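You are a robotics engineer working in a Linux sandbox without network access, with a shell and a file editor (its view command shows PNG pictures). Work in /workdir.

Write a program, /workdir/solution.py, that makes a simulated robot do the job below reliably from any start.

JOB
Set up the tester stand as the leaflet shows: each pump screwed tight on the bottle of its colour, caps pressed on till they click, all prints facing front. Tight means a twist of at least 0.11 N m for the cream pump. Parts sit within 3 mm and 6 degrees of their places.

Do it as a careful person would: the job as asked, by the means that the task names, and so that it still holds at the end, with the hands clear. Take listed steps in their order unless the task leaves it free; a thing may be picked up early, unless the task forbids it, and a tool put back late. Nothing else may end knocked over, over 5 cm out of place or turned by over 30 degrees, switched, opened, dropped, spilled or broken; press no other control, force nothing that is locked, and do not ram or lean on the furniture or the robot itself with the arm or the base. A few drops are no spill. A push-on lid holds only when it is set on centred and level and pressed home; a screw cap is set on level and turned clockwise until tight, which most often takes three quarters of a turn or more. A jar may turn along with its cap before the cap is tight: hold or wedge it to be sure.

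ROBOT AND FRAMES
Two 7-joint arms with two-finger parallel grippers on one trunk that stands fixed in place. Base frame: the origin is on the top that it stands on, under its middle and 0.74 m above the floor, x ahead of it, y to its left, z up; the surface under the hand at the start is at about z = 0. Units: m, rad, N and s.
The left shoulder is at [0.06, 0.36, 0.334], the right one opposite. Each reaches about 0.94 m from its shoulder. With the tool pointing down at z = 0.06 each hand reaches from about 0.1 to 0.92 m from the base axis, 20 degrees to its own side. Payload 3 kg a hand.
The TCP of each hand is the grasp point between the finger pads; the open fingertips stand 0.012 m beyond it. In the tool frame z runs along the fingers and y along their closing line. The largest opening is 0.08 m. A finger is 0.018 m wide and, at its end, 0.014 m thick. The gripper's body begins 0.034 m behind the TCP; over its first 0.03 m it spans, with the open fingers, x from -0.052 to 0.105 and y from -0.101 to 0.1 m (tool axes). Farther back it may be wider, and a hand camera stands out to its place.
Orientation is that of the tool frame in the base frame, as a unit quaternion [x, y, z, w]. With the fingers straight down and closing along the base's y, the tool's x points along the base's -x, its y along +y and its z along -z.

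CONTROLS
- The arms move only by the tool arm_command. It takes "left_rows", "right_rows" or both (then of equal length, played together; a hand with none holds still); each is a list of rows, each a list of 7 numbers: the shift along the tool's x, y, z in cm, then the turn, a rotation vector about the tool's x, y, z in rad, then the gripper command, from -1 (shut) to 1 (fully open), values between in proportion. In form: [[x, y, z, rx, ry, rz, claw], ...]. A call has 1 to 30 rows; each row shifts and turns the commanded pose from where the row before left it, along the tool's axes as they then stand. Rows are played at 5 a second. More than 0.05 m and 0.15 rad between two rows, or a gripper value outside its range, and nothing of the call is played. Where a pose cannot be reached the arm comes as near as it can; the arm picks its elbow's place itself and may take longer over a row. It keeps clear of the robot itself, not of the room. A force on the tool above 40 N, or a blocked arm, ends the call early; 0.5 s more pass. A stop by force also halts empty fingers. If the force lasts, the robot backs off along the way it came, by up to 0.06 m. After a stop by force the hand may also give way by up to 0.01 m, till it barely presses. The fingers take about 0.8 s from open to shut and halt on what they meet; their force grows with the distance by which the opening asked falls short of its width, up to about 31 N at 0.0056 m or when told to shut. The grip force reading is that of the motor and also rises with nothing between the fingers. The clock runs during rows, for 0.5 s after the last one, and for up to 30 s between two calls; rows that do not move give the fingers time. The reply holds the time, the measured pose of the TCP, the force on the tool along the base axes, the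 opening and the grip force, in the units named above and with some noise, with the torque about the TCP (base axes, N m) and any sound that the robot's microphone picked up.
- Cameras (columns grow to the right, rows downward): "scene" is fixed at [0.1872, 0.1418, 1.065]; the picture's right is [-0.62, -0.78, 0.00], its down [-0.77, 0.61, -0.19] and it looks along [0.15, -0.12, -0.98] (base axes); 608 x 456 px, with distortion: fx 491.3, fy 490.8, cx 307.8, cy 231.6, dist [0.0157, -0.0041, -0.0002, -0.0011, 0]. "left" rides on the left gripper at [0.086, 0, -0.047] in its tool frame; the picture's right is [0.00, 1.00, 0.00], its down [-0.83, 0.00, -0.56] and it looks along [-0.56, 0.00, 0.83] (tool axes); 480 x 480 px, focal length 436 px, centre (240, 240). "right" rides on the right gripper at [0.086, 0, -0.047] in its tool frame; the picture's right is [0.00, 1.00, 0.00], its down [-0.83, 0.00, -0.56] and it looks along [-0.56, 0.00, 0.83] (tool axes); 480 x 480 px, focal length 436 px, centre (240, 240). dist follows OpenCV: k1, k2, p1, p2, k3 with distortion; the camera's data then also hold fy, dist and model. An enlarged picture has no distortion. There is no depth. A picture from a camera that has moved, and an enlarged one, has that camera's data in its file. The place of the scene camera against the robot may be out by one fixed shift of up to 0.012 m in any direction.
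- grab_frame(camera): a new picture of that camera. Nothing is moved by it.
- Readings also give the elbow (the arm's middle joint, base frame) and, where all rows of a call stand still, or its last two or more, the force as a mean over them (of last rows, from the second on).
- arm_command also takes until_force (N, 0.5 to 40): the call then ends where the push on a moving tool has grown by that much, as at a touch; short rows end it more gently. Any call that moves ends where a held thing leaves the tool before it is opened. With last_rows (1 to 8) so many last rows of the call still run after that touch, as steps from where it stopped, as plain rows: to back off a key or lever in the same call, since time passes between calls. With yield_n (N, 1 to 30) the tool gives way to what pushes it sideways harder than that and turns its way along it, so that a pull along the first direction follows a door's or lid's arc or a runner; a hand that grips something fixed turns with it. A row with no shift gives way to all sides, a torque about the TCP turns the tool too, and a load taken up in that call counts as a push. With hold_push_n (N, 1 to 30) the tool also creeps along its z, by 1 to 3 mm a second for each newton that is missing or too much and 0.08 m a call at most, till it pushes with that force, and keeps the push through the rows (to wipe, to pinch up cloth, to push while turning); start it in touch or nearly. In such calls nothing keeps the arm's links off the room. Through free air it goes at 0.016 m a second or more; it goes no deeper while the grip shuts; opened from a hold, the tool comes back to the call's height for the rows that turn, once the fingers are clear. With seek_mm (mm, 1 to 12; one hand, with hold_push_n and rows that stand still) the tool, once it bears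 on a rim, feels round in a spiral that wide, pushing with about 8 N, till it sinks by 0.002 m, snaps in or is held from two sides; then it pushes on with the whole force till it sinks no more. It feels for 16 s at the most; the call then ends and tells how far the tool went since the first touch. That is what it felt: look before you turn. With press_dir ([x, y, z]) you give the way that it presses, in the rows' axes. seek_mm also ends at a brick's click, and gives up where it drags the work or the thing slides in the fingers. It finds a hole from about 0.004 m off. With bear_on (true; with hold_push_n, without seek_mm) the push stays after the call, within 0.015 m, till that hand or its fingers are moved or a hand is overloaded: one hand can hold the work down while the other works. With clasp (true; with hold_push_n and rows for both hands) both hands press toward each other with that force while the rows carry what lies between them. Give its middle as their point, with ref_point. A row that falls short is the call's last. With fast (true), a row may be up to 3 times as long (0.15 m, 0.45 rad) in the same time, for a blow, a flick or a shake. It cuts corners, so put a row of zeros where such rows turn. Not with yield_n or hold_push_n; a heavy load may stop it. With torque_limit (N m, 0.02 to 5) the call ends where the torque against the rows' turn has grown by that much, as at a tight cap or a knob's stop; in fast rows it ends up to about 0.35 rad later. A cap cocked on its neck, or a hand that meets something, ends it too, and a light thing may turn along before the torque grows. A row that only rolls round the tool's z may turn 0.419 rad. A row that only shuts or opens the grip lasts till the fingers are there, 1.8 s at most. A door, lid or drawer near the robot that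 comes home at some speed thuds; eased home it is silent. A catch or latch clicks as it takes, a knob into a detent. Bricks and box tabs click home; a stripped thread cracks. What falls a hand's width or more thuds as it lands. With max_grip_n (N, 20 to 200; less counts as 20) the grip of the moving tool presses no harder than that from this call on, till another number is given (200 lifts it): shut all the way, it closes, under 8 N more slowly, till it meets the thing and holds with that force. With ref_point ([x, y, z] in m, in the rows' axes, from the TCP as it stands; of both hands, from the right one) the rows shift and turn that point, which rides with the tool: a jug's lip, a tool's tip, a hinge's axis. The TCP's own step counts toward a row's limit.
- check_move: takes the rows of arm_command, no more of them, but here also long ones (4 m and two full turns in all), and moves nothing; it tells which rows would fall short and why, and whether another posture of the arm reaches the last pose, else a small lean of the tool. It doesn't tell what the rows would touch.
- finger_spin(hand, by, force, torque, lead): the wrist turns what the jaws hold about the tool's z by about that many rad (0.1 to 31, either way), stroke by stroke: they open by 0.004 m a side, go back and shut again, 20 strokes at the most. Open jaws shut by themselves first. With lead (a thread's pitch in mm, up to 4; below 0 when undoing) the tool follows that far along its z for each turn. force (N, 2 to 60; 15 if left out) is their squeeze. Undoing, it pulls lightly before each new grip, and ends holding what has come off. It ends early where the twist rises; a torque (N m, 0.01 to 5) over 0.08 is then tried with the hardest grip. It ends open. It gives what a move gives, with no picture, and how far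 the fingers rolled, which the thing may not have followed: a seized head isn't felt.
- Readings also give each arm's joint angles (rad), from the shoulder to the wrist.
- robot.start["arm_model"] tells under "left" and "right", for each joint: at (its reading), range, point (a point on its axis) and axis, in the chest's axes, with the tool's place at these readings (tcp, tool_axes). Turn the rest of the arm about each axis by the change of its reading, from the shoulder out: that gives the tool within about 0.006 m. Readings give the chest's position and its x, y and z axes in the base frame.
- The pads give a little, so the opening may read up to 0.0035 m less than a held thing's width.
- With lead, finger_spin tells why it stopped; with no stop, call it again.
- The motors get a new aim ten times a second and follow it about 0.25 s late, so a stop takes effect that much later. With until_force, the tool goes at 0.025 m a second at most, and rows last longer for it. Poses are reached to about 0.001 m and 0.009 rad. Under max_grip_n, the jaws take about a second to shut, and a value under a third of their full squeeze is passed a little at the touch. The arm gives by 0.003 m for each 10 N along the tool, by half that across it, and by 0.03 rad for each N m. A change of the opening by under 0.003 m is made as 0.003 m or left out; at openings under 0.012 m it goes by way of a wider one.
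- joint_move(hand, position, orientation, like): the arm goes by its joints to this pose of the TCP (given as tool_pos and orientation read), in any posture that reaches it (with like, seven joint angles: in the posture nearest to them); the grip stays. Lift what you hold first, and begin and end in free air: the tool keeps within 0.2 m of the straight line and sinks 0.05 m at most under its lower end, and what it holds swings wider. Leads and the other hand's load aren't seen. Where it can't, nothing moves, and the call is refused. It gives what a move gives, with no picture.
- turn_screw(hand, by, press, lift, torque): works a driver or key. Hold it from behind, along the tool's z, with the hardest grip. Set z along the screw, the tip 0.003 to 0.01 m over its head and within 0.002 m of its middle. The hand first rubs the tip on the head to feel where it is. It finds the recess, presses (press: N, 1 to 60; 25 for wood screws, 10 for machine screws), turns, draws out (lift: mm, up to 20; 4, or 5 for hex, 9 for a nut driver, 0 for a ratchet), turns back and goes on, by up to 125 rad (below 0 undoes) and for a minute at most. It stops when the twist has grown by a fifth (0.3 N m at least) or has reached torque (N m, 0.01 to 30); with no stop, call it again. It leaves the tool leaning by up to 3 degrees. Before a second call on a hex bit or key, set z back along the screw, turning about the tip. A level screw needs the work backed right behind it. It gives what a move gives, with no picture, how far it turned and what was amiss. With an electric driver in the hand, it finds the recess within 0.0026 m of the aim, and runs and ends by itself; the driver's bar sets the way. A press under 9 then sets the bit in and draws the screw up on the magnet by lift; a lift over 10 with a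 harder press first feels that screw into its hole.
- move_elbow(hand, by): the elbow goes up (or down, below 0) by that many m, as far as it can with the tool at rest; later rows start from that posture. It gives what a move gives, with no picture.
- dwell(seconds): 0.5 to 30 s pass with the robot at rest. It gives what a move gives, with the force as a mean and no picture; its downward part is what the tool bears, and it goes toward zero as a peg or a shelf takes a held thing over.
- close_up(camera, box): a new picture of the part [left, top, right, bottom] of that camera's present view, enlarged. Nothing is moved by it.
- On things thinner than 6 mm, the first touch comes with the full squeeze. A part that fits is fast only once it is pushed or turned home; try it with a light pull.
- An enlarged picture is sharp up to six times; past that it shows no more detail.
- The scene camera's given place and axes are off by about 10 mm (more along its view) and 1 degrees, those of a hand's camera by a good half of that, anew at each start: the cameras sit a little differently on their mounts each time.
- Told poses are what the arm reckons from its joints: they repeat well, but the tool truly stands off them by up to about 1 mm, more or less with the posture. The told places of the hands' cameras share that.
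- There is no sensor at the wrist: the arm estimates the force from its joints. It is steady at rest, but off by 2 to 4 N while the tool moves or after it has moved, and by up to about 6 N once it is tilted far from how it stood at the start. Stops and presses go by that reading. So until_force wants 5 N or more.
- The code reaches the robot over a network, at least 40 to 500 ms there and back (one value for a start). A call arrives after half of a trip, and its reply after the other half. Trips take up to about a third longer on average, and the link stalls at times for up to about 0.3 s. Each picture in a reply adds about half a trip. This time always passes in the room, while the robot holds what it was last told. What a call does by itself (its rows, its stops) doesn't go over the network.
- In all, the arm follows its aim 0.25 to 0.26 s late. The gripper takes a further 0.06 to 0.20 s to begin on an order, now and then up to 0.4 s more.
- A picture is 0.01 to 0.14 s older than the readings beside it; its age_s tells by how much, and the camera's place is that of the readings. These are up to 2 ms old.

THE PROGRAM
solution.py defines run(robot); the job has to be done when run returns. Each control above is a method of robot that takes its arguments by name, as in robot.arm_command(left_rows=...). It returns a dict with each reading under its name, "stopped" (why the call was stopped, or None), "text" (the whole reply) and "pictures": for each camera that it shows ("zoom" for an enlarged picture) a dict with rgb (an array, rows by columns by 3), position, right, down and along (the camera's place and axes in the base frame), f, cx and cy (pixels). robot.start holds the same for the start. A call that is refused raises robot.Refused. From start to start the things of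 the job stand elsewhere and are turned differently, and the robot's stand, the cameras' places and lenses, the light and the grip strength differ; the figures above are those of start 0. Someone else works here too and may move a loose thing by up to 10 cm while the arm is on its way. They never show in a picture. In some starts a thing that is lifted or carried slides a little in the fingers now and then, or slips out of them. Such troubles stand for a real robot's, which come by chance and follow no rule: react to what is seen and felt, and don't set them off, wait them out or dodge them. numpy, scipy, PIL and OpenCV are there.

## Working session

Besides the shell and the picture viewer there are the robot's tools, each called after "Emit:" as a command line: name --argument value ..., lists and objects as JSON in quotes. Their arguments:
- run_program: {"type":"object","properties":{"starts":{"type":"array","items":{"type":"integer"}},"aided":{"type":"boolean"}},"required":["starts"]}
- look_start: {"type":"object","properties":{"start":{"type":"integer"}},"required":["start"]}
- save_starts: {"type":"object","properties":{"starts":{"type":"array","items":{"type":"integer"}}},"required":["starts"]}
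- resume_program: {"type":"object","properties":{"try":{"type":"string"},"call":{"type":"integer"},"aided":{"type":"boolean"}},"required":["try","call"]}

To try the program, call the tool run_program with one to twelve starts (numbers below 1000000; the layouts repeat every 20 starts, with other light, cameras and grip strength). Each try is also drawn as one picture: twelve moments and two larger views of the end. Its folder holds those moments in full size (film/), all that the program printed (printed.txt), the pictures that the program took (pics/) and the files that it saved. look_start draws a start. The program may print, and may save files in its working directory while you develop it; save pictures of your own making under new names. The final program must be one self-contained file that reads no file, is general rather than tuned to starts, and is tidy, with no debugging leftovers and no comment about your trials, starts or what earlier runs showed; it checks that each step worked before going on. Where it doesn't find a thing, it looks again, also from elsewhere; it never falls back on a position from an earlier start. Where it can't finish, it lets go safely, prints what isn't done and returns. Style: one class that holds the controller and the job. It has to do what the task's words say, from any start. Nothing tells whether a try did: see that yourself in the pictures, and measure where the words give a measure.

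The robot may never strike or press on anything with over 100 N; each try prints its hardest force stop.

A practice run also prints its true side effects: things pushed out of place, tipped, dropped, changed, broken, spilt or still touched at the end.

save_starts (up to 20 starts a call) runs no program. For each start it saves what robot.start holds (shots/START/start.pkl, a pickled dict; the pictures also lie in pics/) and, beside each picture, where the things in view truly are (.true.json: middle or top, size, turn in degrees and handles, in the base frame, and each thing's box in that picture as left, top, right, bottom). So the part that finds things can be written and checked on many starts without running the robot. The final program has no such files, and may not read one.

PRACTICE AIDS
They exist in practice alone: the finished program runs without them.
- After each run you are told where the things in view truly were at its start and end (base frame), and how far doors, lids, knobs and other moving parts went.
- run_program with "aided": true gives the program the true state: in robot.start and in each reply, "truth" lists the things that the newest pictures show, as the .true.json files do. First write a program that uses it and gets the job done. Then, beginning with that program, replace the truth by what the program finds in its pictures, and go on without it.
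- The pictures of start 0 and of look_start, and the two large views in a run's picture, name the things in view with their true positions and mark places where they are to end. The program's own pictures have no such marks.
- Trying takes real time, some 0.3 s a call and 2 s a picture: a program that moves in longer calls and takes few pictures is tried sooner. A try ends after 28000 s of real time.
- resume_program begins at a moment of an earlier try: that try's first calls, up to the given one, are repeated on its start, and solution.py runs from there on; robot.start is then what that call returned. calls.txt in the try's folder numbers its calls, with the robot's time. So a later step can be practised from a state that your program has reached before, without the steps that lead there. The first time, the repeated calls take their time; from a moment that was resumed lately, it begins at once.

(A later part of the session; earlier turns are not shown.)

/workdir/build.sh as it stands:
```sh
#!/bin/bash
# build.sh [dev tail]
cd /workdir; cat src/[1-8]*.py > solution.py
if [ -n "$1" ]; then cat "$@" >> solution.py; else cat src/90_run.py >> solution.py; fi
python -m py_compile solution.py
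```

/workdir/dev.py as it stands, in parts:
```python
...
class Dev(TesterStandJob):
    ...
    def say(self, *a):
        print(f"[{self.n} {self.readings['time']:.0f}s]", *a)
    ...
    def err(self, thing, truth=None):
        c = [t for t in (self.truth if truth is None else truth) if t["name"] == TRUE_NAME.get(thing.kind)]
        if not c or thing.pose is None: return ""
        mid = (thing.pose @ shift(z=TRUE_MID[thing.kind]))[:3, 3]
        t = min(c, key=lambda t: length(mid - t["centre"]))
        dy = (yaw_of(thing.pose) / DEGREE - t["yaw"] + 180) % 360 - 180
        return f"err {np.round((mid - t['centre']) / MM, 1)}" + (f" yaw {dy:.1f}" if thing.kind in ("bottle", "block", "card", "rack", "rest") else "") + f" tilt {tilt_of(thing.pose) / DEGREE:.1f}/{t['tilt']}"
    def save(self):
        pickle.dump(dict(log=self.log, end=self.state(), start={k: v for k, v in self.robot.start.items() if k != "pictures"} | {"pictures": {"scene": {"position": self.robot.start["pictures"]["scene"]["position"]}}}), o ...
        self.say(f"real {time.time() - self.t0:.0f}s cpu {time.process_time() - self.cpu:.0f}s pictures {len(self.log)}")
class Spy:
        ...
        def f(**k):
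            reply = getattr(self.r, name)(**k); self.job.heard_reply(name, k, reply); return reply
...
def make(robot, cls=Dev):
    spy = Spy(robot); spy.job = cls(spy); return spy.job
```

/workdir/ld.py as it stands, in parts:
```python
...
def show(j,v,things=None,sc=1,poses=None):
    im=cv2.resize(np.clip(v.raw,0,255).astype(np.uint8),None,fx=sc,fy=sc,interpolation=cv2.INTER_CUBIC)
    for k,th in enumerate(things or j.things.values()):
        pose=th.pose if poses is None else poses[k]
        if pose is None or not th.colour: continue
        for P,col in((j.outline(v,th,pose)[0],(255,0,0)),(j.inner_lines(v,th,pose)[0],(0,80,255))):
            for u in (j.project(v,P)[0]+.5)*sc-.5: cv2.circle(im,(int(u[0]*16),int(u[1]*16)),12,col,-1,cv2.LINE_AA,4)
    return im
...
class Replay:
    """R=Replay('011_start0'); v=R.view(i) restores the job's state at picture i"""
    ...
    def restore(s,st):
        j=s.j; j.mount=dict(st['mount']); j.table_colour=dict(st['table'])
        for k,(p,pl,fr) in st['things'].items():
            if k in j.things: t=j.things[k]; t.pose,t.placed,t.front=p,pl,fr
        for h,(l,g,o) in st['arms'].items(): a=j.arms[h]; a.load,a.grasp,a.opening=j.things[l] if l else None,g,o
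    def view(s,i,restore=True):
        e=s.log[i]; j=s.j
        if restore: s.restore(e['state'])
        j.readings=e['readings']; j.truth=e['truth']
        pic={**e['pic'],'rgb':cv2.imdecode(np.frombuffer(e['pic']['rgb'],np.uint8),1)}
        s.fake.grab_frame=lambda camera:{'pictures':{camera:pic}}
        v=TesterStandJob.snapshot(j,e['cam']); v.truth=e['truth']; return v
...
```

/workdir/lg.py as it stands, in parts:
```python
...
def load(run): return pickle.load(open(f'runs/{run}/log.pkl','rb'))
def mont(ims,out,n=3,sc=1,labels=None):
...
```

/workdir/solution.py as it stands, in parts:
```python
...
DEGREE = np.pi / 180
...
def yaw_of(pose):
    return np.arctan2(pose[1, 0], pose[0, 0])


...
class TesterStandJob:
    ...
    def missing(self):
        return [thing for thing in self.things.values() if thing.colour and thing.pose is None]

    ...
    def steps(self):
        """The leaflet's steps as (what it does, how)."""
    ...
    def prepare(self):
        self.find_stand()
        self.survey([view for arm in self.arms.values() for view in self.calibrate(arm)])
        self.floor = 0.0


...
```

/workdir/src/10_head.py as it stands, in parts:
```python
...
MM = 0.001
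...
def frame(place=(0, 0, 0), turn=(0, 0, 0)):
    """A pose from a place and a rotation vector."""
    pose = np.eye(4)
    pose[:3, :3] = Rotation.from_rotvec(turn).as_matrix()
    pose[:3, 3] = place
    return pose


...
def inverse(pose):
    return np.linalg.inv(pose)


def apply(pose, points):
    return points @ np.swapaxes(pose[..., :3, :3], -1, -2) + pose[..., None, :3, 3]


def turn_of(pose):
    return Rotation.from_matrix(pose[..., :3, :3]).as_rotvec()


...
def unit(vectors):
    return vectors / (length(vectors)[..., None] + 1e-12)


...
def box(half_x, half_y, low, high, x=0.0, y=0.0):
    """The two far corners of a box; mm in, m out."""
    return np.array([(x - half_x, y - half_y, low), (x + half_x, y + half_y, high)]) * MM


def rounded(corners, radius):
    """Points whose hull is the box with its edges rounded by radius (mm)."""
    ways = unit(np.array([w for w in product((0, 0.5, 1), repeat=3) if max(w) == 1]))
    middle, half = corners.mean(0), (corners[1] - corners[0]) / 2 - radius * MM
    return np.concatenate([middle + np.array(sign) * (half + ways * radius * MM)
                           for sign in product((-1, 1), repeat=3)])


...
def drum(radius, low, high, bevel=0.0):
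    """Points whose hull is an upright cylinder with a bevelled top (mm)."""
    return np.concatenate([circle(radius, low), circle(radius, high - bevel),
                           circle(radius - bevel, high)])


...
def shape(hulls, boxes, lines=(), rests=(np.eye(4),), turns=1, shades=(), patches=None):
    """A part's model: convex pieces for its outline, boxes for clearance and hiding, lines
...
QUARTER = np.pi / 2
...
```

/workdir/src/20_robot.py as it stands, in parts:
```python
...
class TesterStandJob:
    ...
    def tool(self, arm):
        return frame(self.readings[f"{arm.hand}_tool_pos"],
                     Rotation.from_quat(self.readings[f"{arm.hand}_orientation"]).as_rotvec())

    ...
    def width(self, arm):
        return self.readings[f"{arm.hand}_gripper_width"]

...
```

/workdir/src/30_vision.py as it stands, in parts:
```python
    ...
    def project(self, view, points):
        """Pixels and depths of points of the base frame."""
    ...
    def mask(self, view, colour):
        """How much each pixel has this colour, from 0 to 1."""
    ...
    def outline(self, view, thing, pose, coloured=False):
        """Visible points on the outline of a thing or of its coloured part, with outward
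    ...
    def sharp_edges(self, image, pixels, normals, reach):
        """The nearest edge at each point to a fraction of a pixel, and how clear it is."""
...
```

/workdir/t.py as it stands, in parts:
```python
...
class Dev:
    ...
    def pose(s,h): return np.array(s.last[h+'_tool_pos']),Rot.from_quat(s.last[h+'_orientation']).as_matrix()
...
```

```bash
cd /workdir && cat ld.py rv.py ev.py t6.py t7.py; ls; ls runs
```

```text
import pickle,time,lg,glob,json,sys
exec(''.join(open(f).read() for f in sorted(glob.glob('src/[1-8]*.py'))))
np.set_printoptions(precision=4,suppress=True,linewidth=170)
class Fake:
    class Refused(Exception): pass
    def __init__(s,start): s.start=start
    def grab_frame(s,camera): return {'pictures':{camera:s.start['pictures'][camera]}}
def job(s): return TesterStandJob(Fake(pickle.load(open(f'shots/{s}/start.pkl','rb'))))
def show(j,v,things=None,sc=1,poses=None):
    im=cv2.resize(np.clip(v.raw,0,255).astype(np.uint8),None,fx=sc,fy=sc,interpolation=cv2.INTER_CUBIC)
    for k,th in enumerate(things or j.things.values()):
        pose=th.pose if poses is None else poses[k]
        if pose is None or not th.colour: continue
        for P,col in((j.outline(v,th,pose)[0],(255,0,0)),(j.inner_lines(v,th,pose)[0],(0,80,255))):
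            for u in (j.project(v,P)[0]+.5)*sc-.5: cv2.circle(im,(int(u[0]*16),int(u[1]*16)),12,col,-1,cv2.LINE_AA,4)
    return im
exec(open('dev.py').read())
class Replay:
    """R=Replay('011_start0'); v=R.view(i) restores the job's state at picture i"""
    def __init__(s,run):
        s.d=pickle.load(open(f'runs/{run}/log.pkl','rb')); s.log=s.d['log']; s.fake=Fake(s.d['start']); s.j=Dev(s.fake); s.j.readings=s.log[0]['readings']
    def restore(s,st):
        j=s.j; j.mount=dict(st['mount']); j.table_colour=dict(st['table'])
        for k,(p,pl,fr) in st['things'].items():
            if k in j.things: t=j.things[k]; t.pose,t.placed,t.front=p,pl,fr
        for h,(l,g,o) in st['arms'].items(): a=j.arms[h]; a.load,a.grasp,a.opening=j.things[l] if l else None,g,o
    def view(s,i,restore=True):
        e=s.log[i]; j=s.j
        if restore: s.restore(e['state'])
        j.readings=e['readings']; j.truth=e['truth']
        pic={**e['pic'],'rgb':cv2.imdecode(np.frombuffer(e['pic']['rgb'],np.uint8),1)}
        s.fake.grab_frame=lambda camera:{'pictures':{camera:pic}}
        v=TesterStandJob.snapshot(j,e['cam']); v.truth=e['truth']; return v
    def index(s): return ' '.join(f"{i}:{e['n']}{e['cam'][0]}:{e['by']}" for i,e in enumerate(s.log))
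# rv.py RUN ncols scale idx..   (overlay = the state just after that picture was used)
from ld import *
R=Replay(sys.argv[1])
if len(sys.argv)<3: print(R.index()); sys.exit()
ims=[]; idx=[int(i)%len(R.log) for i in sys.argv[4:]]
for i in idx:
    v=R.view(i); nxt=R.log[i+1]['state'] if i+1<len(R.log) else R.d['end']
    held=[a.load for a in R.j.arms.values() if a.load]; R.restore(nxt)
    for a in R.j.arms.values():
        if a.load and a.load in held: a.load.pose=R.j.tool(a)@inverse(a.grasp)
        elif a.load: a.load.pose=R.log[i]['state']['things'][a.load.name][0]
    ims.append(show(R.j,v))
lg.mont(ims,'pics/a.png',int(sys.argv[2]),float(sys.argv[3]),[f"{i} n{R.log[i]['n']} {R.log[i]['by']}" for i in idx])
from ld import *
for run in sys.argv[1:]:
    R=Replay(run); R.restore(R.d['end']); j=R.j
    truth=[t for e in R.log for t in e['truth']]
    print(run, {c:((j.mount[c][:3,3]/MM).round(1).tolist(),(turn_of(j.mount[c])/DEGREE).round(2).tolist()) for c in HANDS})
    print('   ',' | '.join(f"{t.name} {j.err(t,truth).split(' tilt')[0][4:] if t.pose is not None else 'NONE'}"+(f" f{t.front:.1f}" if t.kind in PRINTS else '') for t in j.things.values() if t.colour and t is not j.stand))
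# offline planning on the true layouts
from ld import *
import re
def layout(s):
    j=job(s); T={}
    for f in glob.glob(f'shots/{s}/**/*.true.json',recursive=True):
        d=json.load(open(f)); d=d if isinstance(d,list) else d.get('things',d)
        for t in d: T.setdefault((t['name'],*np.round(t['centre'],2)),t)
    lf=[t for t in T.values() if t['name']=='leaflet'][0]
    j.find_stand=None
    if lf['yaw']>-60: P=frame((.395,-.17,0) if lf['centre'][0]>.59 else (.3246,-.0993,0),(0,0,-45*DEGREE))
    else: P=frame((.36,{0:.1}.get(s,min((.1,-.1,-.2,.2,0),key=lambda y:abs(y-lf['centre'][1]))),0),(0,0,-QUARTER))
    j.leaf=apply(inverse(P),np.array([lf['centre']]))[0]; j.stand.pose=P; j.furnish(); j.floor=0
    for t in T.values():
        kind={v:k for k,v in TRUE_NAME.items()}.get(t['name'])
        if not kind: continue
        pose=frame(np.array(t['centre'])-[0,0,TRUE_MID[kind]],(0,0,t['yaw']*DEGREE))
        if kind in('bottle','cap','block','rest','rack'): pose[2,3]=0
        c=[x for x in j.things.values() if x.kind==kind and x.pose is None]
        if c: c[0].pose=pose
    return j
if __name__=='__main__':
  for s in map(int,sys.argv[1:]):
    j=layout(s); out=[]; t0=time.time()
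    j.readings=dict(j.readings)
    for a in j.arms.values(): j.readings[f'{a.hand}_joint angles']=j.parking(a)*[0.3,1,1,1,1,1,1]
    B=j.things['block']; later={th.name:seat for _,(f,th,seat,*r) in j.steps() if th.kind in('bottle','pump','cap')}
    on=j.onward(B,j.stand.pose@shift(0,-.054,.012)@BLOCK_LEAN,j.stand); out.append(str((j.leaf[:2]/MM).round()))
    if B.pose is not None and not j.can_plan(B,on,later):
        spots=list(islice((p for p in j.free_spots(B) if j.can_plan(B,on,{**later,'block':p})),5))
        try:
            arm,g,way=j.plan(B,lambda a,g:next(filter(None,(j.access(a,B,p,g,.008) for p in spots)),None),(0,-30,30,-50,50))
            out.append(f"STAGE({len(spots)}) {arm.hand[0]} x{g[0,3]/MM:.0f} p{np.arccos(-g[2,2])/DEGREE:.0f} skew{yaw_of(way.turn)/DEGREE:.0f} slant{way.rise[2]!=np.linalg.norm(way.rise)} c{way.cost:.0f}"); B.pose=spots[0]
        except NoWay: out.append('NOSTAGE')
    for name,(f,th,seat,*rest) in j.steps():
        if th.pose is None: out.append('?'); th.pose=seat; continue
        try:
            if f==j.tighten:
                arm,q,low,arc=j.plan_strokes(th,seat); out.append(f'{arm.hand[0]}{arc:.1f}' if arc<2.29 else '')
            else:
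                e=rest[1] if len(rest)>1 else np.eye(4)
                arm,g,way=j.plan(th,j.onward(th,seat@e,rest[0])); w2=j.way_in(arm,th,g,seat@e,rest[0])
                out.append(f"{th.kind[:3]}:{arm.hand[0]}{np.arccos(-g[2,2])/DEGREE:.0f}°{way.cost:.0f}+{w2.cost:.0f}"+(f'x{g[0,3]/MM:.0f}' if th.kind=='card' else '')); j.active=arm
        except Setback as e: out.append('FAIL '+th.kind)
        th.pose=seat; th.placed=True
    print(s,f'{time.time()-t0:.0f}s',' '.join(out))
from t6 import *
def who(j,C,Rr,skip):
    best=(1,None,None)
    for t in j.things.values():
        if t.pose is None or any(t is x for x in skip): continue
        g=j.room_gaps(C,Rr,[x for x in j.things.values() if x is not t])
        if g.min()<best[0]: a=np.unravel_index(g.argmin(),g.shape); best=(g.min(),t.name,int(a[0]),int(a[1]))
    return (float(round(best[0]/MM,1)),*best[1:])
if __name__=='__main__':
  for s,target in eval(sys.argv[1]):
    j=layout(s)
    for name,(f,th,seat,*rest) in j.steps():
        if th.name==target: break
        th.pose=seat
    loc=inverse(j.stand.pose)@th.pose; print(s,target,'at',loc[:3,3],round(yaw_of(loc)/DEGREE),'base',th.pose[:2,3])
    k=HANDLING[th.kind]; hold=[j.things[HOLDERS[th.kind][0]]] if th.kind in HOLDERS else []
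    try: arm,g,way=j.plan(th,j.onward(th,seat,rest[0])); print('   OK',arm.hand,g[0,3],np.arccos(-g[2,2])/DEGREE,way.cost,way.top); continue
    except NoWay: pass
    res=[]
    for (x,h,yaw),p,a in product(k.grips,(0,15,-15,30,-30,45,-45),range(0,360,15 if th.shape.round else 360)):
        g=shift(x*MM,0,h*MM+.002)@pointing(yaw*DEGREE,p*DEGREE); hand=j.hand_balls(j.grip_width(th,g)+.01)
        line=np.array([shift(z=z)@th.pose@spin(z=a*DEGREE)@g for z in np.linspace(.16,0,9)])
        w=who(j,apply(line,hand[:,:3]),hand[:,3],[th,*hold]); res.append((w,x,yaw,p,a,(hand[w[3]]/MM).round().tolist(),line))
    for r in sorted(res,key=lambda r:-r[0][0])[:3]:
        o=[]
        for arm in j.arms.values():
            Q=j.postures_for(arm,r[-1][-1])
            if len(Q): gq=j.clearance(arm,Q,j.hand_balls(OPEN)[-5:-1],[th],j.parking(j.other(arm))); q=Q[gq.argmax()]; C,Rr=j.arm_balls(arm,q[None],j.hand_balls(OPEN)[-5:-1]); o.append((round(gq.max()/MM),who(j,C[:,10:],Rr[10:],[th])))
        print('   ',r[:-1],o)
__pycache__
base_dev.py
build.sh
col.py
dev.py
ev.py
fit0.npy
fitstand.py
kin_dev.py
ld.py
lg.py
meas.py
mont.py
o1.txt
o2.txt
pics
r_shelf.py
r_survey.py
room.py
runs
rv.py
shots
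solution.py
src
start0
survey.py
t.py
t1.py
t2.py
t3.py
t4.py
t5.py
t6.py
t7.py
t8.py
t_models.py
tk.py
vis.py
x1.py
x2.py
xh.py
002_start1
003_start17
004_start0
005_start0
006_start0
007_start0
008_start0
009_start0
010_start0
011_start0
011_start12
011_start15
011_start7
012_start0
012_start1
012_start10
012_start17
012_start4
012_start8
013_start1
013_start9
```

```bash
cd /workdir && cat > r_full.py <<'EOF'
def run(robot):
    j = make(robot)
    try:
        j.prepare()
        j.say("stand", j.stand.pose[:3, 3], round(yaw_of(j.stand.pose) / DEGREE, 2), "missing", [t.name for t in j.missing()])
        for name, (f, th, *rest) in j.steps():
            f(th, *rest)
            j.say("done", name, j.active.hand, j.err(th))
    except Setback as e:
        j.say("SETBACK", e)
    except Exception:
        traceback.print_exc(file=sys.stdout)
    finally:
        j.save()
EOF
./build.sh dev.py r_full.py && wc solution.py
```

```text
 1577  9736 84221 solution.py
```

Emit:
run_program --starts '[0]' --aided true

```text
start 0: the program ran to its end; ended at 249 s after 162 calls; force stops 0; side effects: ts pump0 is still touched; picture: runs/014_start0/film.png
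truly, at the start (base frame, m): hand cream bottle middle [0.435, 0.359, 0.048], turned -31.0 degrees; hand cream bottle middle [0.445, 0.474, 0.048], turned -103.0 degrees; hand cream bottle middle [0.31, 0.375, 0.048], turned -45.0 degrees; poster card middle [0.547, 0.353, 0.098], turned -96.0 degrees; price block middle [0.153, 0.182, 0.013], turned -5.0 degrees; cream pump middle [0.462, -0.121, 0.064], turned -111.0 degrees; dust cap middle [0.177, -0.104, 0.015], turned -109.0 degrees; cream pump middle [0.5, -0.018, 0.064], turned -111.0 degrees; dust cap middle [0.269, -0.129, 0.015], turned -70.0 degrees; cream pump middle [0.481, -0.07, 0.064], turned -111.0 degrees; dust cap middle [0.251, -0.294, 0.015], turned -144.0 degrees; pump rack middle [0.481, -0.07, 0.037], turned -111.0 degrees; leaflet middle [0.684, 0.1, 0.273], turned -90.0 degrees; card rest middle [0.547, 0.353, 0.016], turned -96.0 degrees
truly, at the end (base frame, m): hand cream bottle middle [0.361, 0.185, 0.06], turned -90.0 degrees; hand cream bottle middle [0.36, 0.1, 0.06], turned -90.0 degrees; hand cream bottle middle [0.36, 0.015, 0.06], turned -90.0 degrees; poster card middle [0.547, 0.353, 0.098], turned -96.0 degrees; price block middle [0.153, 0.182, 0.013], turned -5.0 degrees; cream pump middle [0.363, 0.187, 0.098], turned -103.0 degrees; dust cap middle [0.177, -0.104, 0.015], turned -109.0 degrees; cream pump middle [0.5, -0.018, 0.064], turned -111.0 degrees; dust cap middle [0.269, -0.129, 0.015], turned -70.0 degrees; cream pump middle [0.481, -0.07, 0.064], turned -111.0 degrees; dust cap middle [0.251, -0.294, 0.015], turned -144.0 degrees; card rest middle [0.547, 0.353, 0.016], turned -96.0 degrees; pump rack middle [0.481, -0.07, 0.037], turned -111.0 degrees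; leaflet middle [0.684, 0.1, 0.273], turned -90.0 degrees
[50 82s] stand [0.3596 0.099  0.    ] -89.86 missing []
[79 129s] done the green bottle in its socket left err [-0.6 -1.  -0.5] yaw 0.1 tilt 0.0/0
[108 168s] done the pink bottle in its socket left err [-0.4 -1.  -0.5] yaw 0.1 tilt 0.0/0
[138 217s] done the orange bottle in its socket left err [-0.1 -1.  -0.5] yaw 0.1 tilt 0.0/0
[162 249s] SETBACK the green pump cannot be made out in the fingers
[162 249s] real 228s cpu 18s pictures 52
```

```bash
cd /workdir && python rv.py 014_start0 && python rv.py 014_start0 4 0.85 -8 -7 -6 -5 -4 -3 -2 -1 && cat runs/014_start0/calls.txt | tail -30
```

```text
0:1s:find_stand<prepare 1:5l:look_at<calibrate 2:7l:look_at<calibrate 3:9l:look_at<calibrate 4:11l:look_at<calibrate 5:13l:look_at<calibrate 6:15l:look_at<calibrate 7:20r:look_at<calibrate 8:22r:look_at<calibrate 9:24r:look_at<calibrate 10:26r:look_at<calibrate 11:28r:look_at<calibrate 12:30r:look_at<calibrate 13:32r:look_at<survey 14:37l:look_at<survey 15:39l:look_at<survey 16:41l:look_at<survey 17:43l:look_at<survey 18:48r:look_at<survey 19:50r:look_at<survey 20:55l:take<install 21:57l:take<install 22:66l:measure_load<lift 23:69l:watch<set_in 24:71l:watch<set_in 25:77l:let_go<install 26:79l:let_go<install 27:81l:look_at<inspect 28:84l:take<install 29:86l:take<install 30:95l:measure_load<lift 31:98l:watch<set_in 32:100l:watch<set_in 33:106l:let_go<install 34:108l:let_go<install 35:110l:look_at<inspect 36:113l:take<install 37:115l:take<install 38:122l:measure_load<lift 39:126l:watch<set_in 40:128l:watch<set_in 41:130l:watch<set_in 42:136l:let_go<install 43:138l:let_go<install 44:141l:take<install 45:143l:take<install 46:151l:measure_load<lift 47:154l:watch<set_in 48:156l:watch<set_in 49:158l:watch<set_in 50:160l:watch<set_in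 51:162l:watch<set_in
133 212.6 s arm_command
134 213.7 s arm_command
135 215.1 s arm_command
136 215.3 s grab_frame
137 217.2 s arm_command
138 217.4 s grab_frame
139 222.4 s joint_move
140 223.5 s arm_command
141 223.6 s grab_frame
142 225.4 s arm_command
143 225.6 s grab_frame
144 226.8 s arm_command
145 227.8 s arm_command
146 228.9 s arm_command
147 231.8 s arm_command
148 233.0 s arm_command
149 234.7 s arm_command
150 236.6 s arm_command
151 236.7 s grab_frame
152 240.1 s joint_move
153 241.2 s arm_command
154 241.3 s grab_frame
155 242.5 s arm_command
156 242.7 s grab_frame
157 244.5 s arm_command
158 244.6 s grab_frame
159 246.8 s arm_command
160 246.9 s grab_frame
161 248.7 s arm_command
162 248.8 s grab_frame
```

View /workdir/pics/a.png

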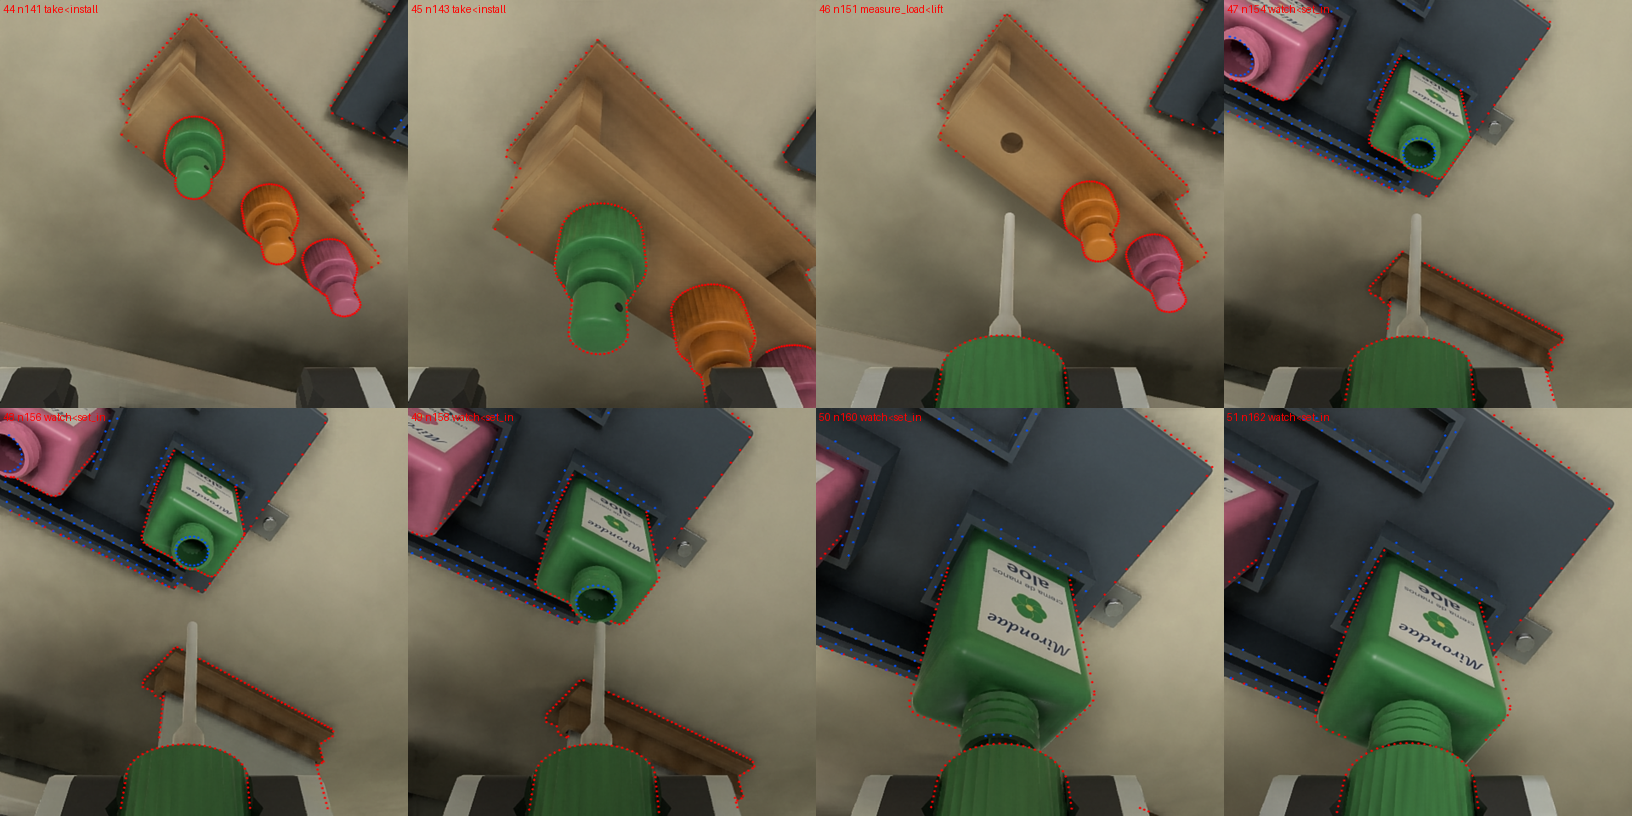

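```bash
cd /workdir && cat > ih.py <<'EOF'
# ih.py RUN : in-hand estimates against the truth
from ld import *
R=Replay(sys.argv[1]); j=R.j
for i,e in enumerate(R.log):
    nxt=R.log[i+1]['state'] if i+1<len(R.log) else R.d['end']
    for h,(l,g,o) in e['state']['arms'].items():
        if l and e['by'].split('<')[0] in('measure_load','watch','look_at'):
            j.readings=e['readings']; R.restore(e['state']); a=j.arms[h]; th=a.load; out=[]
            for gg in (g,nxt['arms'][h][1]):
                th.pose=j.tool(a)@inverse(gg); out.append(j.err(th,e['truth']))
            d=inverse(g)@nxt['arms'][h][1]
            print(i,e['n'],l,e['by'][:7],f'w{j.width(a):.4f}','|'.join(out),'chg',(d[:3,3]/MM).round(1),(turn_of(d)/DEGREE).round(1))
        elif e['by'].startswith('take'):
            if h==e['cam']:
                R.restore(e['state']); j.readings=e['readings']; out=[]
                for k,t in j.things.items():
                    if t.pose is not None and nxt['things'][k][0] is not None and not np.allclose(t.pose,nxt['things'][k][0]) and t.colour:
                        a=j.err(t,e['truth']); t.pose=nxt['things'][k][0]; print(i,e['n'],k,'take',a,'|',j.err(t,e['truth']))
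EOF
python ih.py 014_start0; python - <<'EOF'
import pickle
d=pickle.load(open('/workdir/runs/014_start0/log.pkl','rb'))
print(d['log'][46]['truth'])
EOF
```

```text
20 55 green bottle take err [ 0.7  0.  -0.5] yaw -0.4 tilt 0.0/0 | err [ 0.4 -0.1 -0.5] yaw 0.6 tilt 0.0/0
21 57 green bottle take err [ 0.4 -0.1 -0.5] yaw 0.6 tilt 0.0/0 | err [  0.3  -0.3 134.1] yaw 0.6 tilt 0.3/0
22 66 green bottle measure w0.0310 err [ 0.3 -0.3  0.1] yaw -0.4 tilt 0.3/0|err [ 2.7 -2.1 -4.5] yaw -0.4 tilt 0.0/0 chg [ 2.9  0.4 -4.6] [ 0.1  0.4 -0. ]
23 69 green bottle watch<s w0.0310 err [-0.1 -3.3 -4.1] yaw 0.3 tilt 0.1/0|err [ 0.2 -3.  -3.9] yaw 0.3 tilt 0.2/0 chg [-0.3 -0.3  0.2] [-0.  -0.2 -0. ]
24 71 green bottle watch<s w0.0310 err [-0.2 -3.  -3.8] yaw -0.2 tilt 0.2/0|err [-0.5 -3.  -4. ] yaw -0.1 tilt 0.3/0 chg [-0.1  0.3 -0.2] [-0.1  0.3  0. ]
28 84 pink bottle take err [ 0.7  0.2 -0.5] yaw 0.4 tilt 0.0/0 | err [ 0.3  0.2 -0.5] yaw 0.5 tilt 0.0/0
29 86 pink bottle take err [ 0.3  0.2 -0.5] yaw 0.5 tilt 0.0/0 | err [ -0.1  -0.8 135.3] yaw 0.5 tilt 0.3/0
30 95 pink bottle measure w0.0427 err [-0.1  0.2  0.3] yaw 0.5 tilt 0.3/0|err [ 3.1 -1.1 -3.6] yaw 0.5 tilt 0.2/0 chg [ 3.2  0.4 -3.9] [-0.3  0.4 -0. ]
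31 98 pink bottle watch<s w0.0427 err [ 3.2 -0.5 -4. ] yaw 0.3 tilt 0.2/0|err [ 3.2 -0.2 -4.5] yaw 0.3 tilt 0.2/0 chg [ 0.  -0.3 -0.5] [ 0.1 -0.1 -0. ]
32 100 pink bottle watch<s w0.0427 err [ 3.5  0.3 -4.7] yaw 0.3 tilt 0.5/0|err [ 3.5 -0.2 -4.8] yaw 0.3 tilt 0.4/0 chg [-0.   0.5 -0. ] [ 0.1  0.1 -0. ]
36 113 orange bottle take err [-0.3 -0.7 -0.5] yaw -0.1 tilt 0.0/0 | err [-0.5 -0.4 -0.5] yaw -0.5 tilt 0.0/0
37 115 orange bottle take err [-0.5 -0.4 -0.5] yaw -0.5 tilt 0.0/0 | err [ -0.7  -1.3 135. ] yaw -0.5 tilt 0.1/0
38 122 orange bottle measure w0.0310 err [ 0.3 -0.3  0. ] yaw -0.5 tilt 0.1/0|err [ 1.9 -2.3 -4.2] yaw -0.4 tilt 0.7/0 chg [ 4.   0.3 -3.3] [ 0.  -0.7  0. ]
39 126 orange bottle watch<s w0.0310 err [-0.  -2.5 -4.1] yaw 0.1 tilt 0.1/0|err [ 0.2 -2.4 -3.1] yaw 0.2 tilt 0.6/0 chg [-0.1 -0.3  1. ] [-0.1 -0.7  0. ]
40 128 orange bottle watch<s w0.0310 err [ 0.1 -2.2 -3.4] yaw 0.2 tilt 0.6/0|err [-0.3 -2.4 -3.6] yaw 0.2 tilt 0.7/0 chg [ 0.3  0.4 -0.2] [-0.  -0.1  0. ]
41 130 orange bottle watch<s w0.0310 err [ 0.1 -3.1 -3.8] yaw 0.2 tilt 0.4/1|err [ 0.3 -2.6 -3.5] yaw 0.2 tilt 0.5/1 chg [-0.7 -0.2  0.1] [-0.   0.1  0. ]
44 141 green pump take err [-0.4 -0.6  0. ] tilt 0.0/0 | err [-0.2 -0.4  0. ] tilt 0.0/0
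45 143 green pump take err [-0.2 -0.4  0. ] tilt 0.0/0 | err [ -0.1   0.1 121.7] tilt 0.2/0
46 151 green pump measure w0.0269 err [-0.1  0.1 -0.3] tilt 0.2/0|err [ 0.5  0.1 -0.8] tilt 0.9/0 chg [ 0.9  0.2 -0.5] [ 0.1 -0.8 -0. ]
47 154 green pump watch<s w0.0269 err [ 0.6 -0.4 -1.2] tilt 0.0/1|err [ 1.6  0.1 -2.4] tilt 2.5/1 chg [ 2.3  0.1 -1.1] [ 0.  -2.5  0. ]
48 156 green pump watch<s w0.0269 err [ 2.   0.4 -1.6] tilt 0.1/3|err [ 1.7  0.3 -1.8] tilt 0.1/3 chg [-0.4 -0.1 -0.2] [-0.   0.1  0. ]
49 158 green pump watch<s w0.0269 err [ 0.9  0.7 -2.3] tilt 0.3/3|err [ 1.3  0.8 -1.8] tilt 0.7/3 chg [0.1 0.1 0.4] [-0.1  0.7  0. ]
50 160 green pump watch<s w0.0269 err [ 1.4  0.5 -2. ] tilt 0.2/3|err [-2.  -1.4  3.9] tilt 9.8/3 chg [-7.  -0.1  6.6] [-0.1  9.7 -0. ]
51 162 green pump watch<s w0.0269 err [-1.2 -1.6  4.1] tilt 0.2/7|err [-1.2 -1.6  4.1] tilt 0.2/7 chg [0. 0. 0.] [-0. -0. -0.]
[{'name': 'hand cream bottle', 'centre': [0.36, 0.185, 0.06], 'size': [0.044, 0.032, 0.095], 'yaw': -90.0, 'tilt': 0, 'foot_top_z': [0.012, 0.107]}, {'name': 'hand cream bottle', 'centre': [0.36, 0.1, 0.06], 'size': [0.044, 0.032, 0.095], 'yaw': -90.0, 'tilt': 0, 'foot_top_z': [0.012, 0.107]}, {'name': 'hand cream bottle', 'centre': [0.36, 0.015, 0.06], 'size': [0.044, 0.032, 0.095], 'yaw': -90.0, 'tilt': 0, 'foot_top_z': [0.012, 0.107]}, {'name': 'poster card', 'centre': [0.547, 0.353, 0.098], 'size': [0.2, 0.004, 0.18], 'yaw': -96.0, 'tilt': 0, 'foot_top_z': [0.008, 0.188]}, {'name': 'price block', 'centre': [0.153, 0.182, 0.013], 'size': [0.12, 0.02, 0.026], 'yaw': -5.0, 'tilt': 0, 'foot_top_z': [0.0, 0.026]}, {'name': 'cream pump', 'centre': [0.462, -0.121, 0.186], 'size': [0.028, 0.028, 0.1], 'yaw': -111.0, 'tilt': 0, 'foot_top_z': [0.136, 0.236]}, {'name': 'dust cap', 'centre': [0.177,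 -0.104, 0.015], 'size': [0.027, 0.027, 0.029], 'yaw': -109.0, 'tilt': 0, 'foot_top_z': [0.0, 0.029]}, {'name': 'cream pump', 'centre': [0.5, -0.018, 0.064], 'size': [0.028, 0.028, 0.1], 'yaw': -111.0, 'tilt': 0, 'foot_top_z': [0.014, 0.114]}, {'name': 'dust cap', 'centre': [0.269, -0.129, 0.015], 'size': [0.027, 0.027, 0.029], 'yaw': -70.0, 'tilt': 0, 'foot_top_z': [0.0, 0.029]}, {'name': 'cream pump', 'centre': [0.481, -0.07, 0.064], 'size': [0.028, 0.028, 0.1], 'yaw': -111.0, 'tilt': 0, 'foot_top_z': [0.014, 0.114]}, {'name': 'dust cap', 'centre': [0.251, -0.294, 0.015], 'size': [0.027, 0.027, 0.029], 'yaw': -144.0, 'tilt': 0, 'foot_top_z': [0.0, 0.029]}, {'name': 'pump rack', 'centre': [0.481, -0.07, 0.037], 'size': [0.18, 0.07, 0.074], 'yaw': -111.0, 'tilt': 0, 'foot_top_z': [0.0, 0.074]}, {'name': 'leaflet', 'centre': [0.684, 0.1, 0.273], 'size': [0.42, 0.193, 0.265], 'yaw': -90.0, 'tilt': 0, 'foot_top_z': [0.14, 0.405]}]
```

```bash
cd /workdir && cat > pv.py <<'EOF'
# pv.py RUN ncols scale idx..   (overlay = the state just BEFORE that picture was used)
from ld import *
R=Replay(sys.argv[1]); ims=[]; idx=[int(i)%len(R.log) for i in sys.argv[4:]]; sc=float(sys.argv[3])
for i in idx: v=R.view(i); ims.append(show(R.j,v,sc=sc))
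lg.mont(ims,'pics/a.png',int(sys.argv[2]),1,[f"{i} n{R.log[i]['n']} {R.log[i]['by']}" for i in idx])
EOF
python pv.py 014_start0 2 1.7 21 22 29 30
```

```text
(no output)
```

View /workdir/pics/a.png

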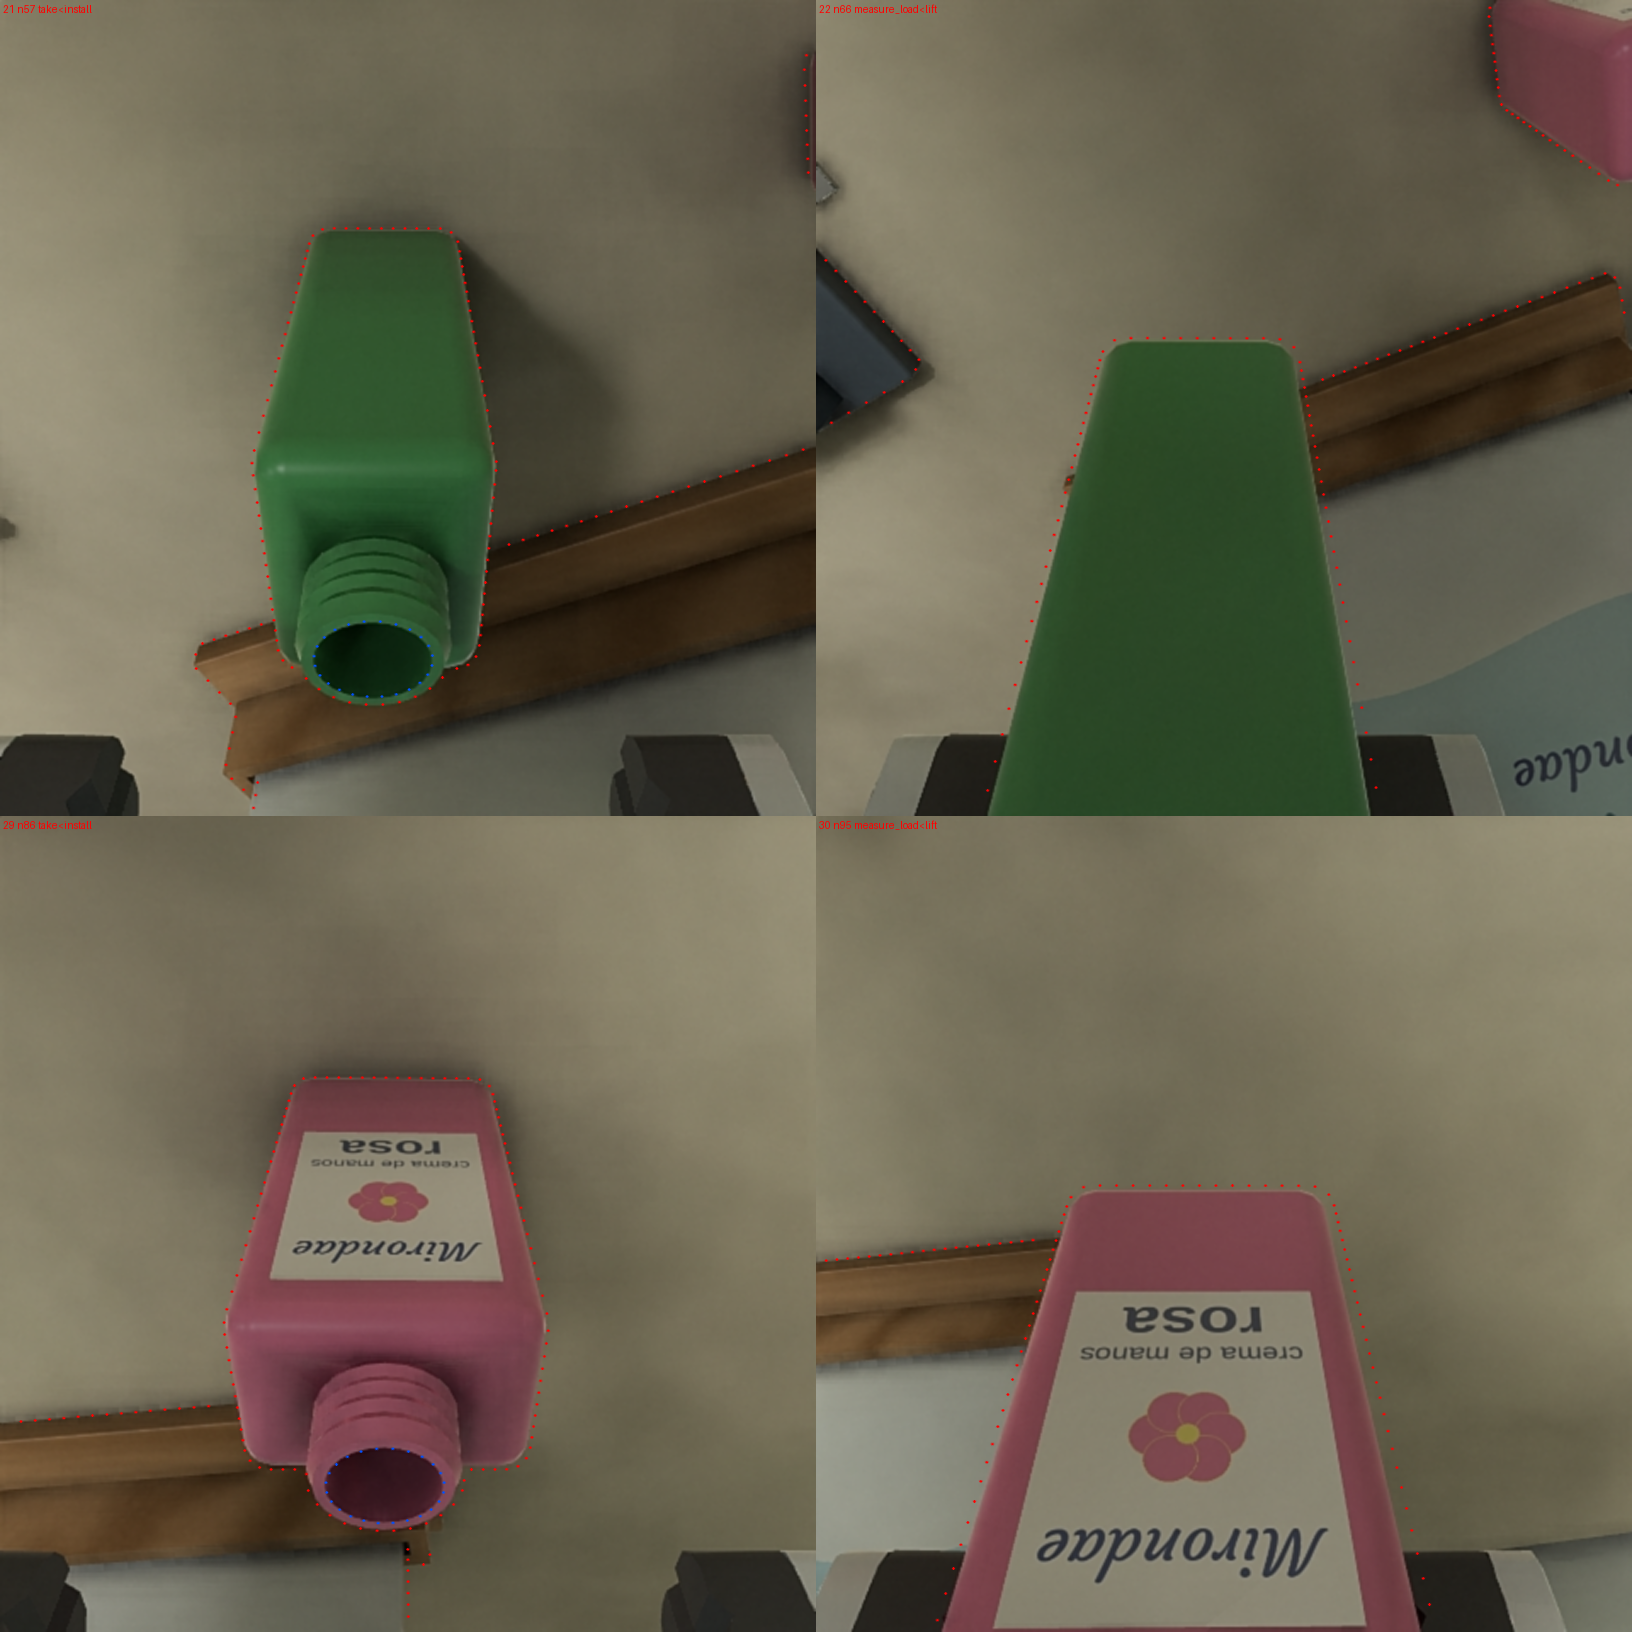

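```bash
cd /workdir && cat > shp.py <<'EOF'
# fit a part's shape parameters to logged pictures
from ld import *
from scipy.optimize import least_squares
def sdist(j,v,hulls,pose,E):
    out=[]
    for h in hulls:
        px,dep=j.project(v,apply(pose,h)); ring=cv2.convexHull(px.astype(np.float32),returnPoints=False)[:,0]; ring=np.append(ring,ring[0])
        o=unit(np.diff(px[ring],axis=0)[:,::-1]*[1,-1]); out.append((E@o.T-(o*px[ring[:-1]]).sum(1)).max(1))
    return np.min(out,0)
def shapefit(items,make,p0,names,sig=(.0004,)*3+(.003,)*3,rounds=3):
    """items: (Replay, index, thing name, pose or None)"""
    p=np.array(p0,float); D=np.zeros((len(items),6)); sig=np.array(sig)
    for rd in range(rounds):
        obs=[]
        for (R,i,name,pose),d in zip(items,D):
            v=R.view(i); j=R.j; th=j.things[name]; pose=th.pose if pose is None else pose
            th.shape=shape(make(*p),th.shape.boxes); j.mask(v,th.colour); P=pose@frame(d[:3]*sig[:3],d[3:]*sig[3:])
            pts,nrm=j.outline(v,th,P); px,dep=j.project(v,pts)
            off,cl=j.sharp_edges(v.image,px,nrm,(7,4,3,3)[rd]); k=cl>.5
            obs.append((j,v,pose,(px+off[:,None]*nrm)[k],dict(j.mount)))
        def res(x):
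            hulls=make(*x[:len(p)]); r=[]
            for (j,v,pose,E,m),d in zip(obs,x[len(p):].reshape(-1,6)):
                j.mount=m; r+=[sdist(j,v,hulls,pose@frame(d[:3]*sig[:3],d[3:]*sig[3:]),E)/.5*min(1,(60/len(E))**.5),d]
            return np.concatenate(r+[(x[:len(p)]-p0)/3])
        s=least_squares(res,np.append(p,D),loss='cauchy',diff_step=None,max_nfev=12,x_scale=1,jac='2-point')
        p,D=s.x[:len(p)],s.x[len(p):].reshape(-1,6)
        print(rd,dict(zip(names,p.round(2).tolist())),'med',np.median(abs(s.fun)).round(2),'meanD',(D.mean(0)*sig*1000).round(2))
    return p,D
if __name__=='__main__':
    R=Replay('014_start0')
    items=[(R,i,n,None) for n,ii in(('green bottle',(20,21,22,25,26,47,49)),('pink bottle',(28,29,30,33,34)),('orange bottle',(36,37,38,42,43))) for i in ii]
    true={'green':.185,'pink':.1,'orange':.015}
    items=[(R,i,n,R.log[i+1]['state']['things'][n][0] if i in(20,28,36) else R.log[44]['state']['things'][n][0] if i in(25,26,33,34,42,43) else None) for R,i,n,_ in items]
    shapefit(items,lambda a,b,r,lo,hi,nr,nt:[rounded(box(a,b,lo,hi),r),drum(nr,82,nt,.8)],(22,16,5,0,82,10,95),'a b r lo hi nr nt'.split())
EOF
time python shp.py
```

```text
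0 {'a': 22.09, 'b': 16.09, 'r': 5.63, 'lo': -0.79, 'hi': 82.26, 'nr': 9.44, 'nt': 95.19} med 0.56 meanD [-0.24  0.25  0.   -0.05 -0.66 -0.41]
1 {'a': 22.03, 'b': 15.98, 'r': 5.36, 'lo': -0.89, 'hi': 82.45, 'nr': 9.1, 'nt': 95.79} med 0.31 meanD [-0.26  0.27 -0.14  0.7  -1.28 -1.21]
2 {'a': 22.01, 'b': 15.99, 'r': 5.36, 'lo': -0.8, 'hi': 82.51, 'nr': 9.09, 'nt': 95.84} med 0.28 meanD [-0.28  0.3  -0.15  1.42 -0.73 -0.71]
real	0m8.184s
user	0m11.550s
sys	0m0.084s
```

```bash
cd /workdir && cat > shp1.py <<'EOF'
from shp import *
def rr(a,b,lo,hi,r,e0,e1):
    ang=np.linspace(0,QUARTER,5); pts=[]
    for t in ang:
        for e,z in((e0,lo+e0-e0*np.sin(t)),(e1,hi-e1+e1*np.sin(t))):
            q=r-e+e*np.cos(t)
            pts+=[(sx*(a-r+q*np.cos(u)),sy*(b-r+q*np.sin(u)),z) for u in ang for sx in(-1,1) for sy in(-1,1)]
    return np.array(pts)*MM
if __name__=='__main__':
    R=Replay('014_start0')
    items=[(R,i,n,None) for n,ii in(('green bottle',(20,21,22,25,26,47,49)),('pink bottle',(28,29,30,33,34)),('orange bottle',(36,37,38,42,43))) for i in ii]
    items=[(R,i,n,R.log[i+1]['state']['things'][n][0] if i in(20,28,36) else R.log[44]['state']['things'][n][0] if i in(25,26,33,34,42,43) else None) for R,i,n,_ in items]
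    mk=lambda r,e0,e1,hi,nr,nt:[rr(22,16,0,hi,r,e0,e1),drum(nr,82,nt,.5)]
    p,D=shapefit(items,mk,(5.5,4,4,82,9.3,95),'r e0 e1 hi nr nt'.split())
    ims=[]
    for (R,i,n,pose),d in list(zip(items,D))[1:4]+list(zip(items,D))[8:11]:
        v=R.view(i); th=R.j.things[n]; pose=th.pose if pose is None else pose; th.shape=shape(mk(*p),th.shape.boxes)
        im=show(R.j,v,[th],2.5,[pose@frame(d[:3]*.0004,d[3:]*.003)]); c=(R.j.project(v,apply(pose,np.array([[0,0,.06]])))[0][0]*2.5).astype(int); c=np.clip(c,[280,400],[920,800]); ims.append(im[c[1]-400:c[1]+400,c[0]-280:c[0]+280])
    lg.mont(ims,'pics/a.png',3,1)
EOF
time python shp1.py
```

```text
0 {'r': 5.2, 'e0': 3.73, 'e1': 5.09, 'hi': 81.85, 'nr': 9.06, 'nt': 95.18} med 0.39 meanD [-0.13  0.35 -0.09  0.25 -0.48 -0.61]
1 {'r': 5.37, 'e0': 4.25, 'e1': 5.36, 'hi': 82.36, 'nr': 9.02, 'nt': 95.53} med 0.3 meanD [-0.2   0.3  -0.19  0.99 -0.63 -0.76]
2 {'r': 5.3, 'e0': 4.69, 'e1': 5.27, 'hi': 82.25, 'nr': 9.04, 'nt': 95.43} med 0.26 meanD [-0.16  0.3  -0.41  0.29 -0.73 -0.9 ]
real	0m11.283s
user	0m14.541s
sys	0m0.100s
```

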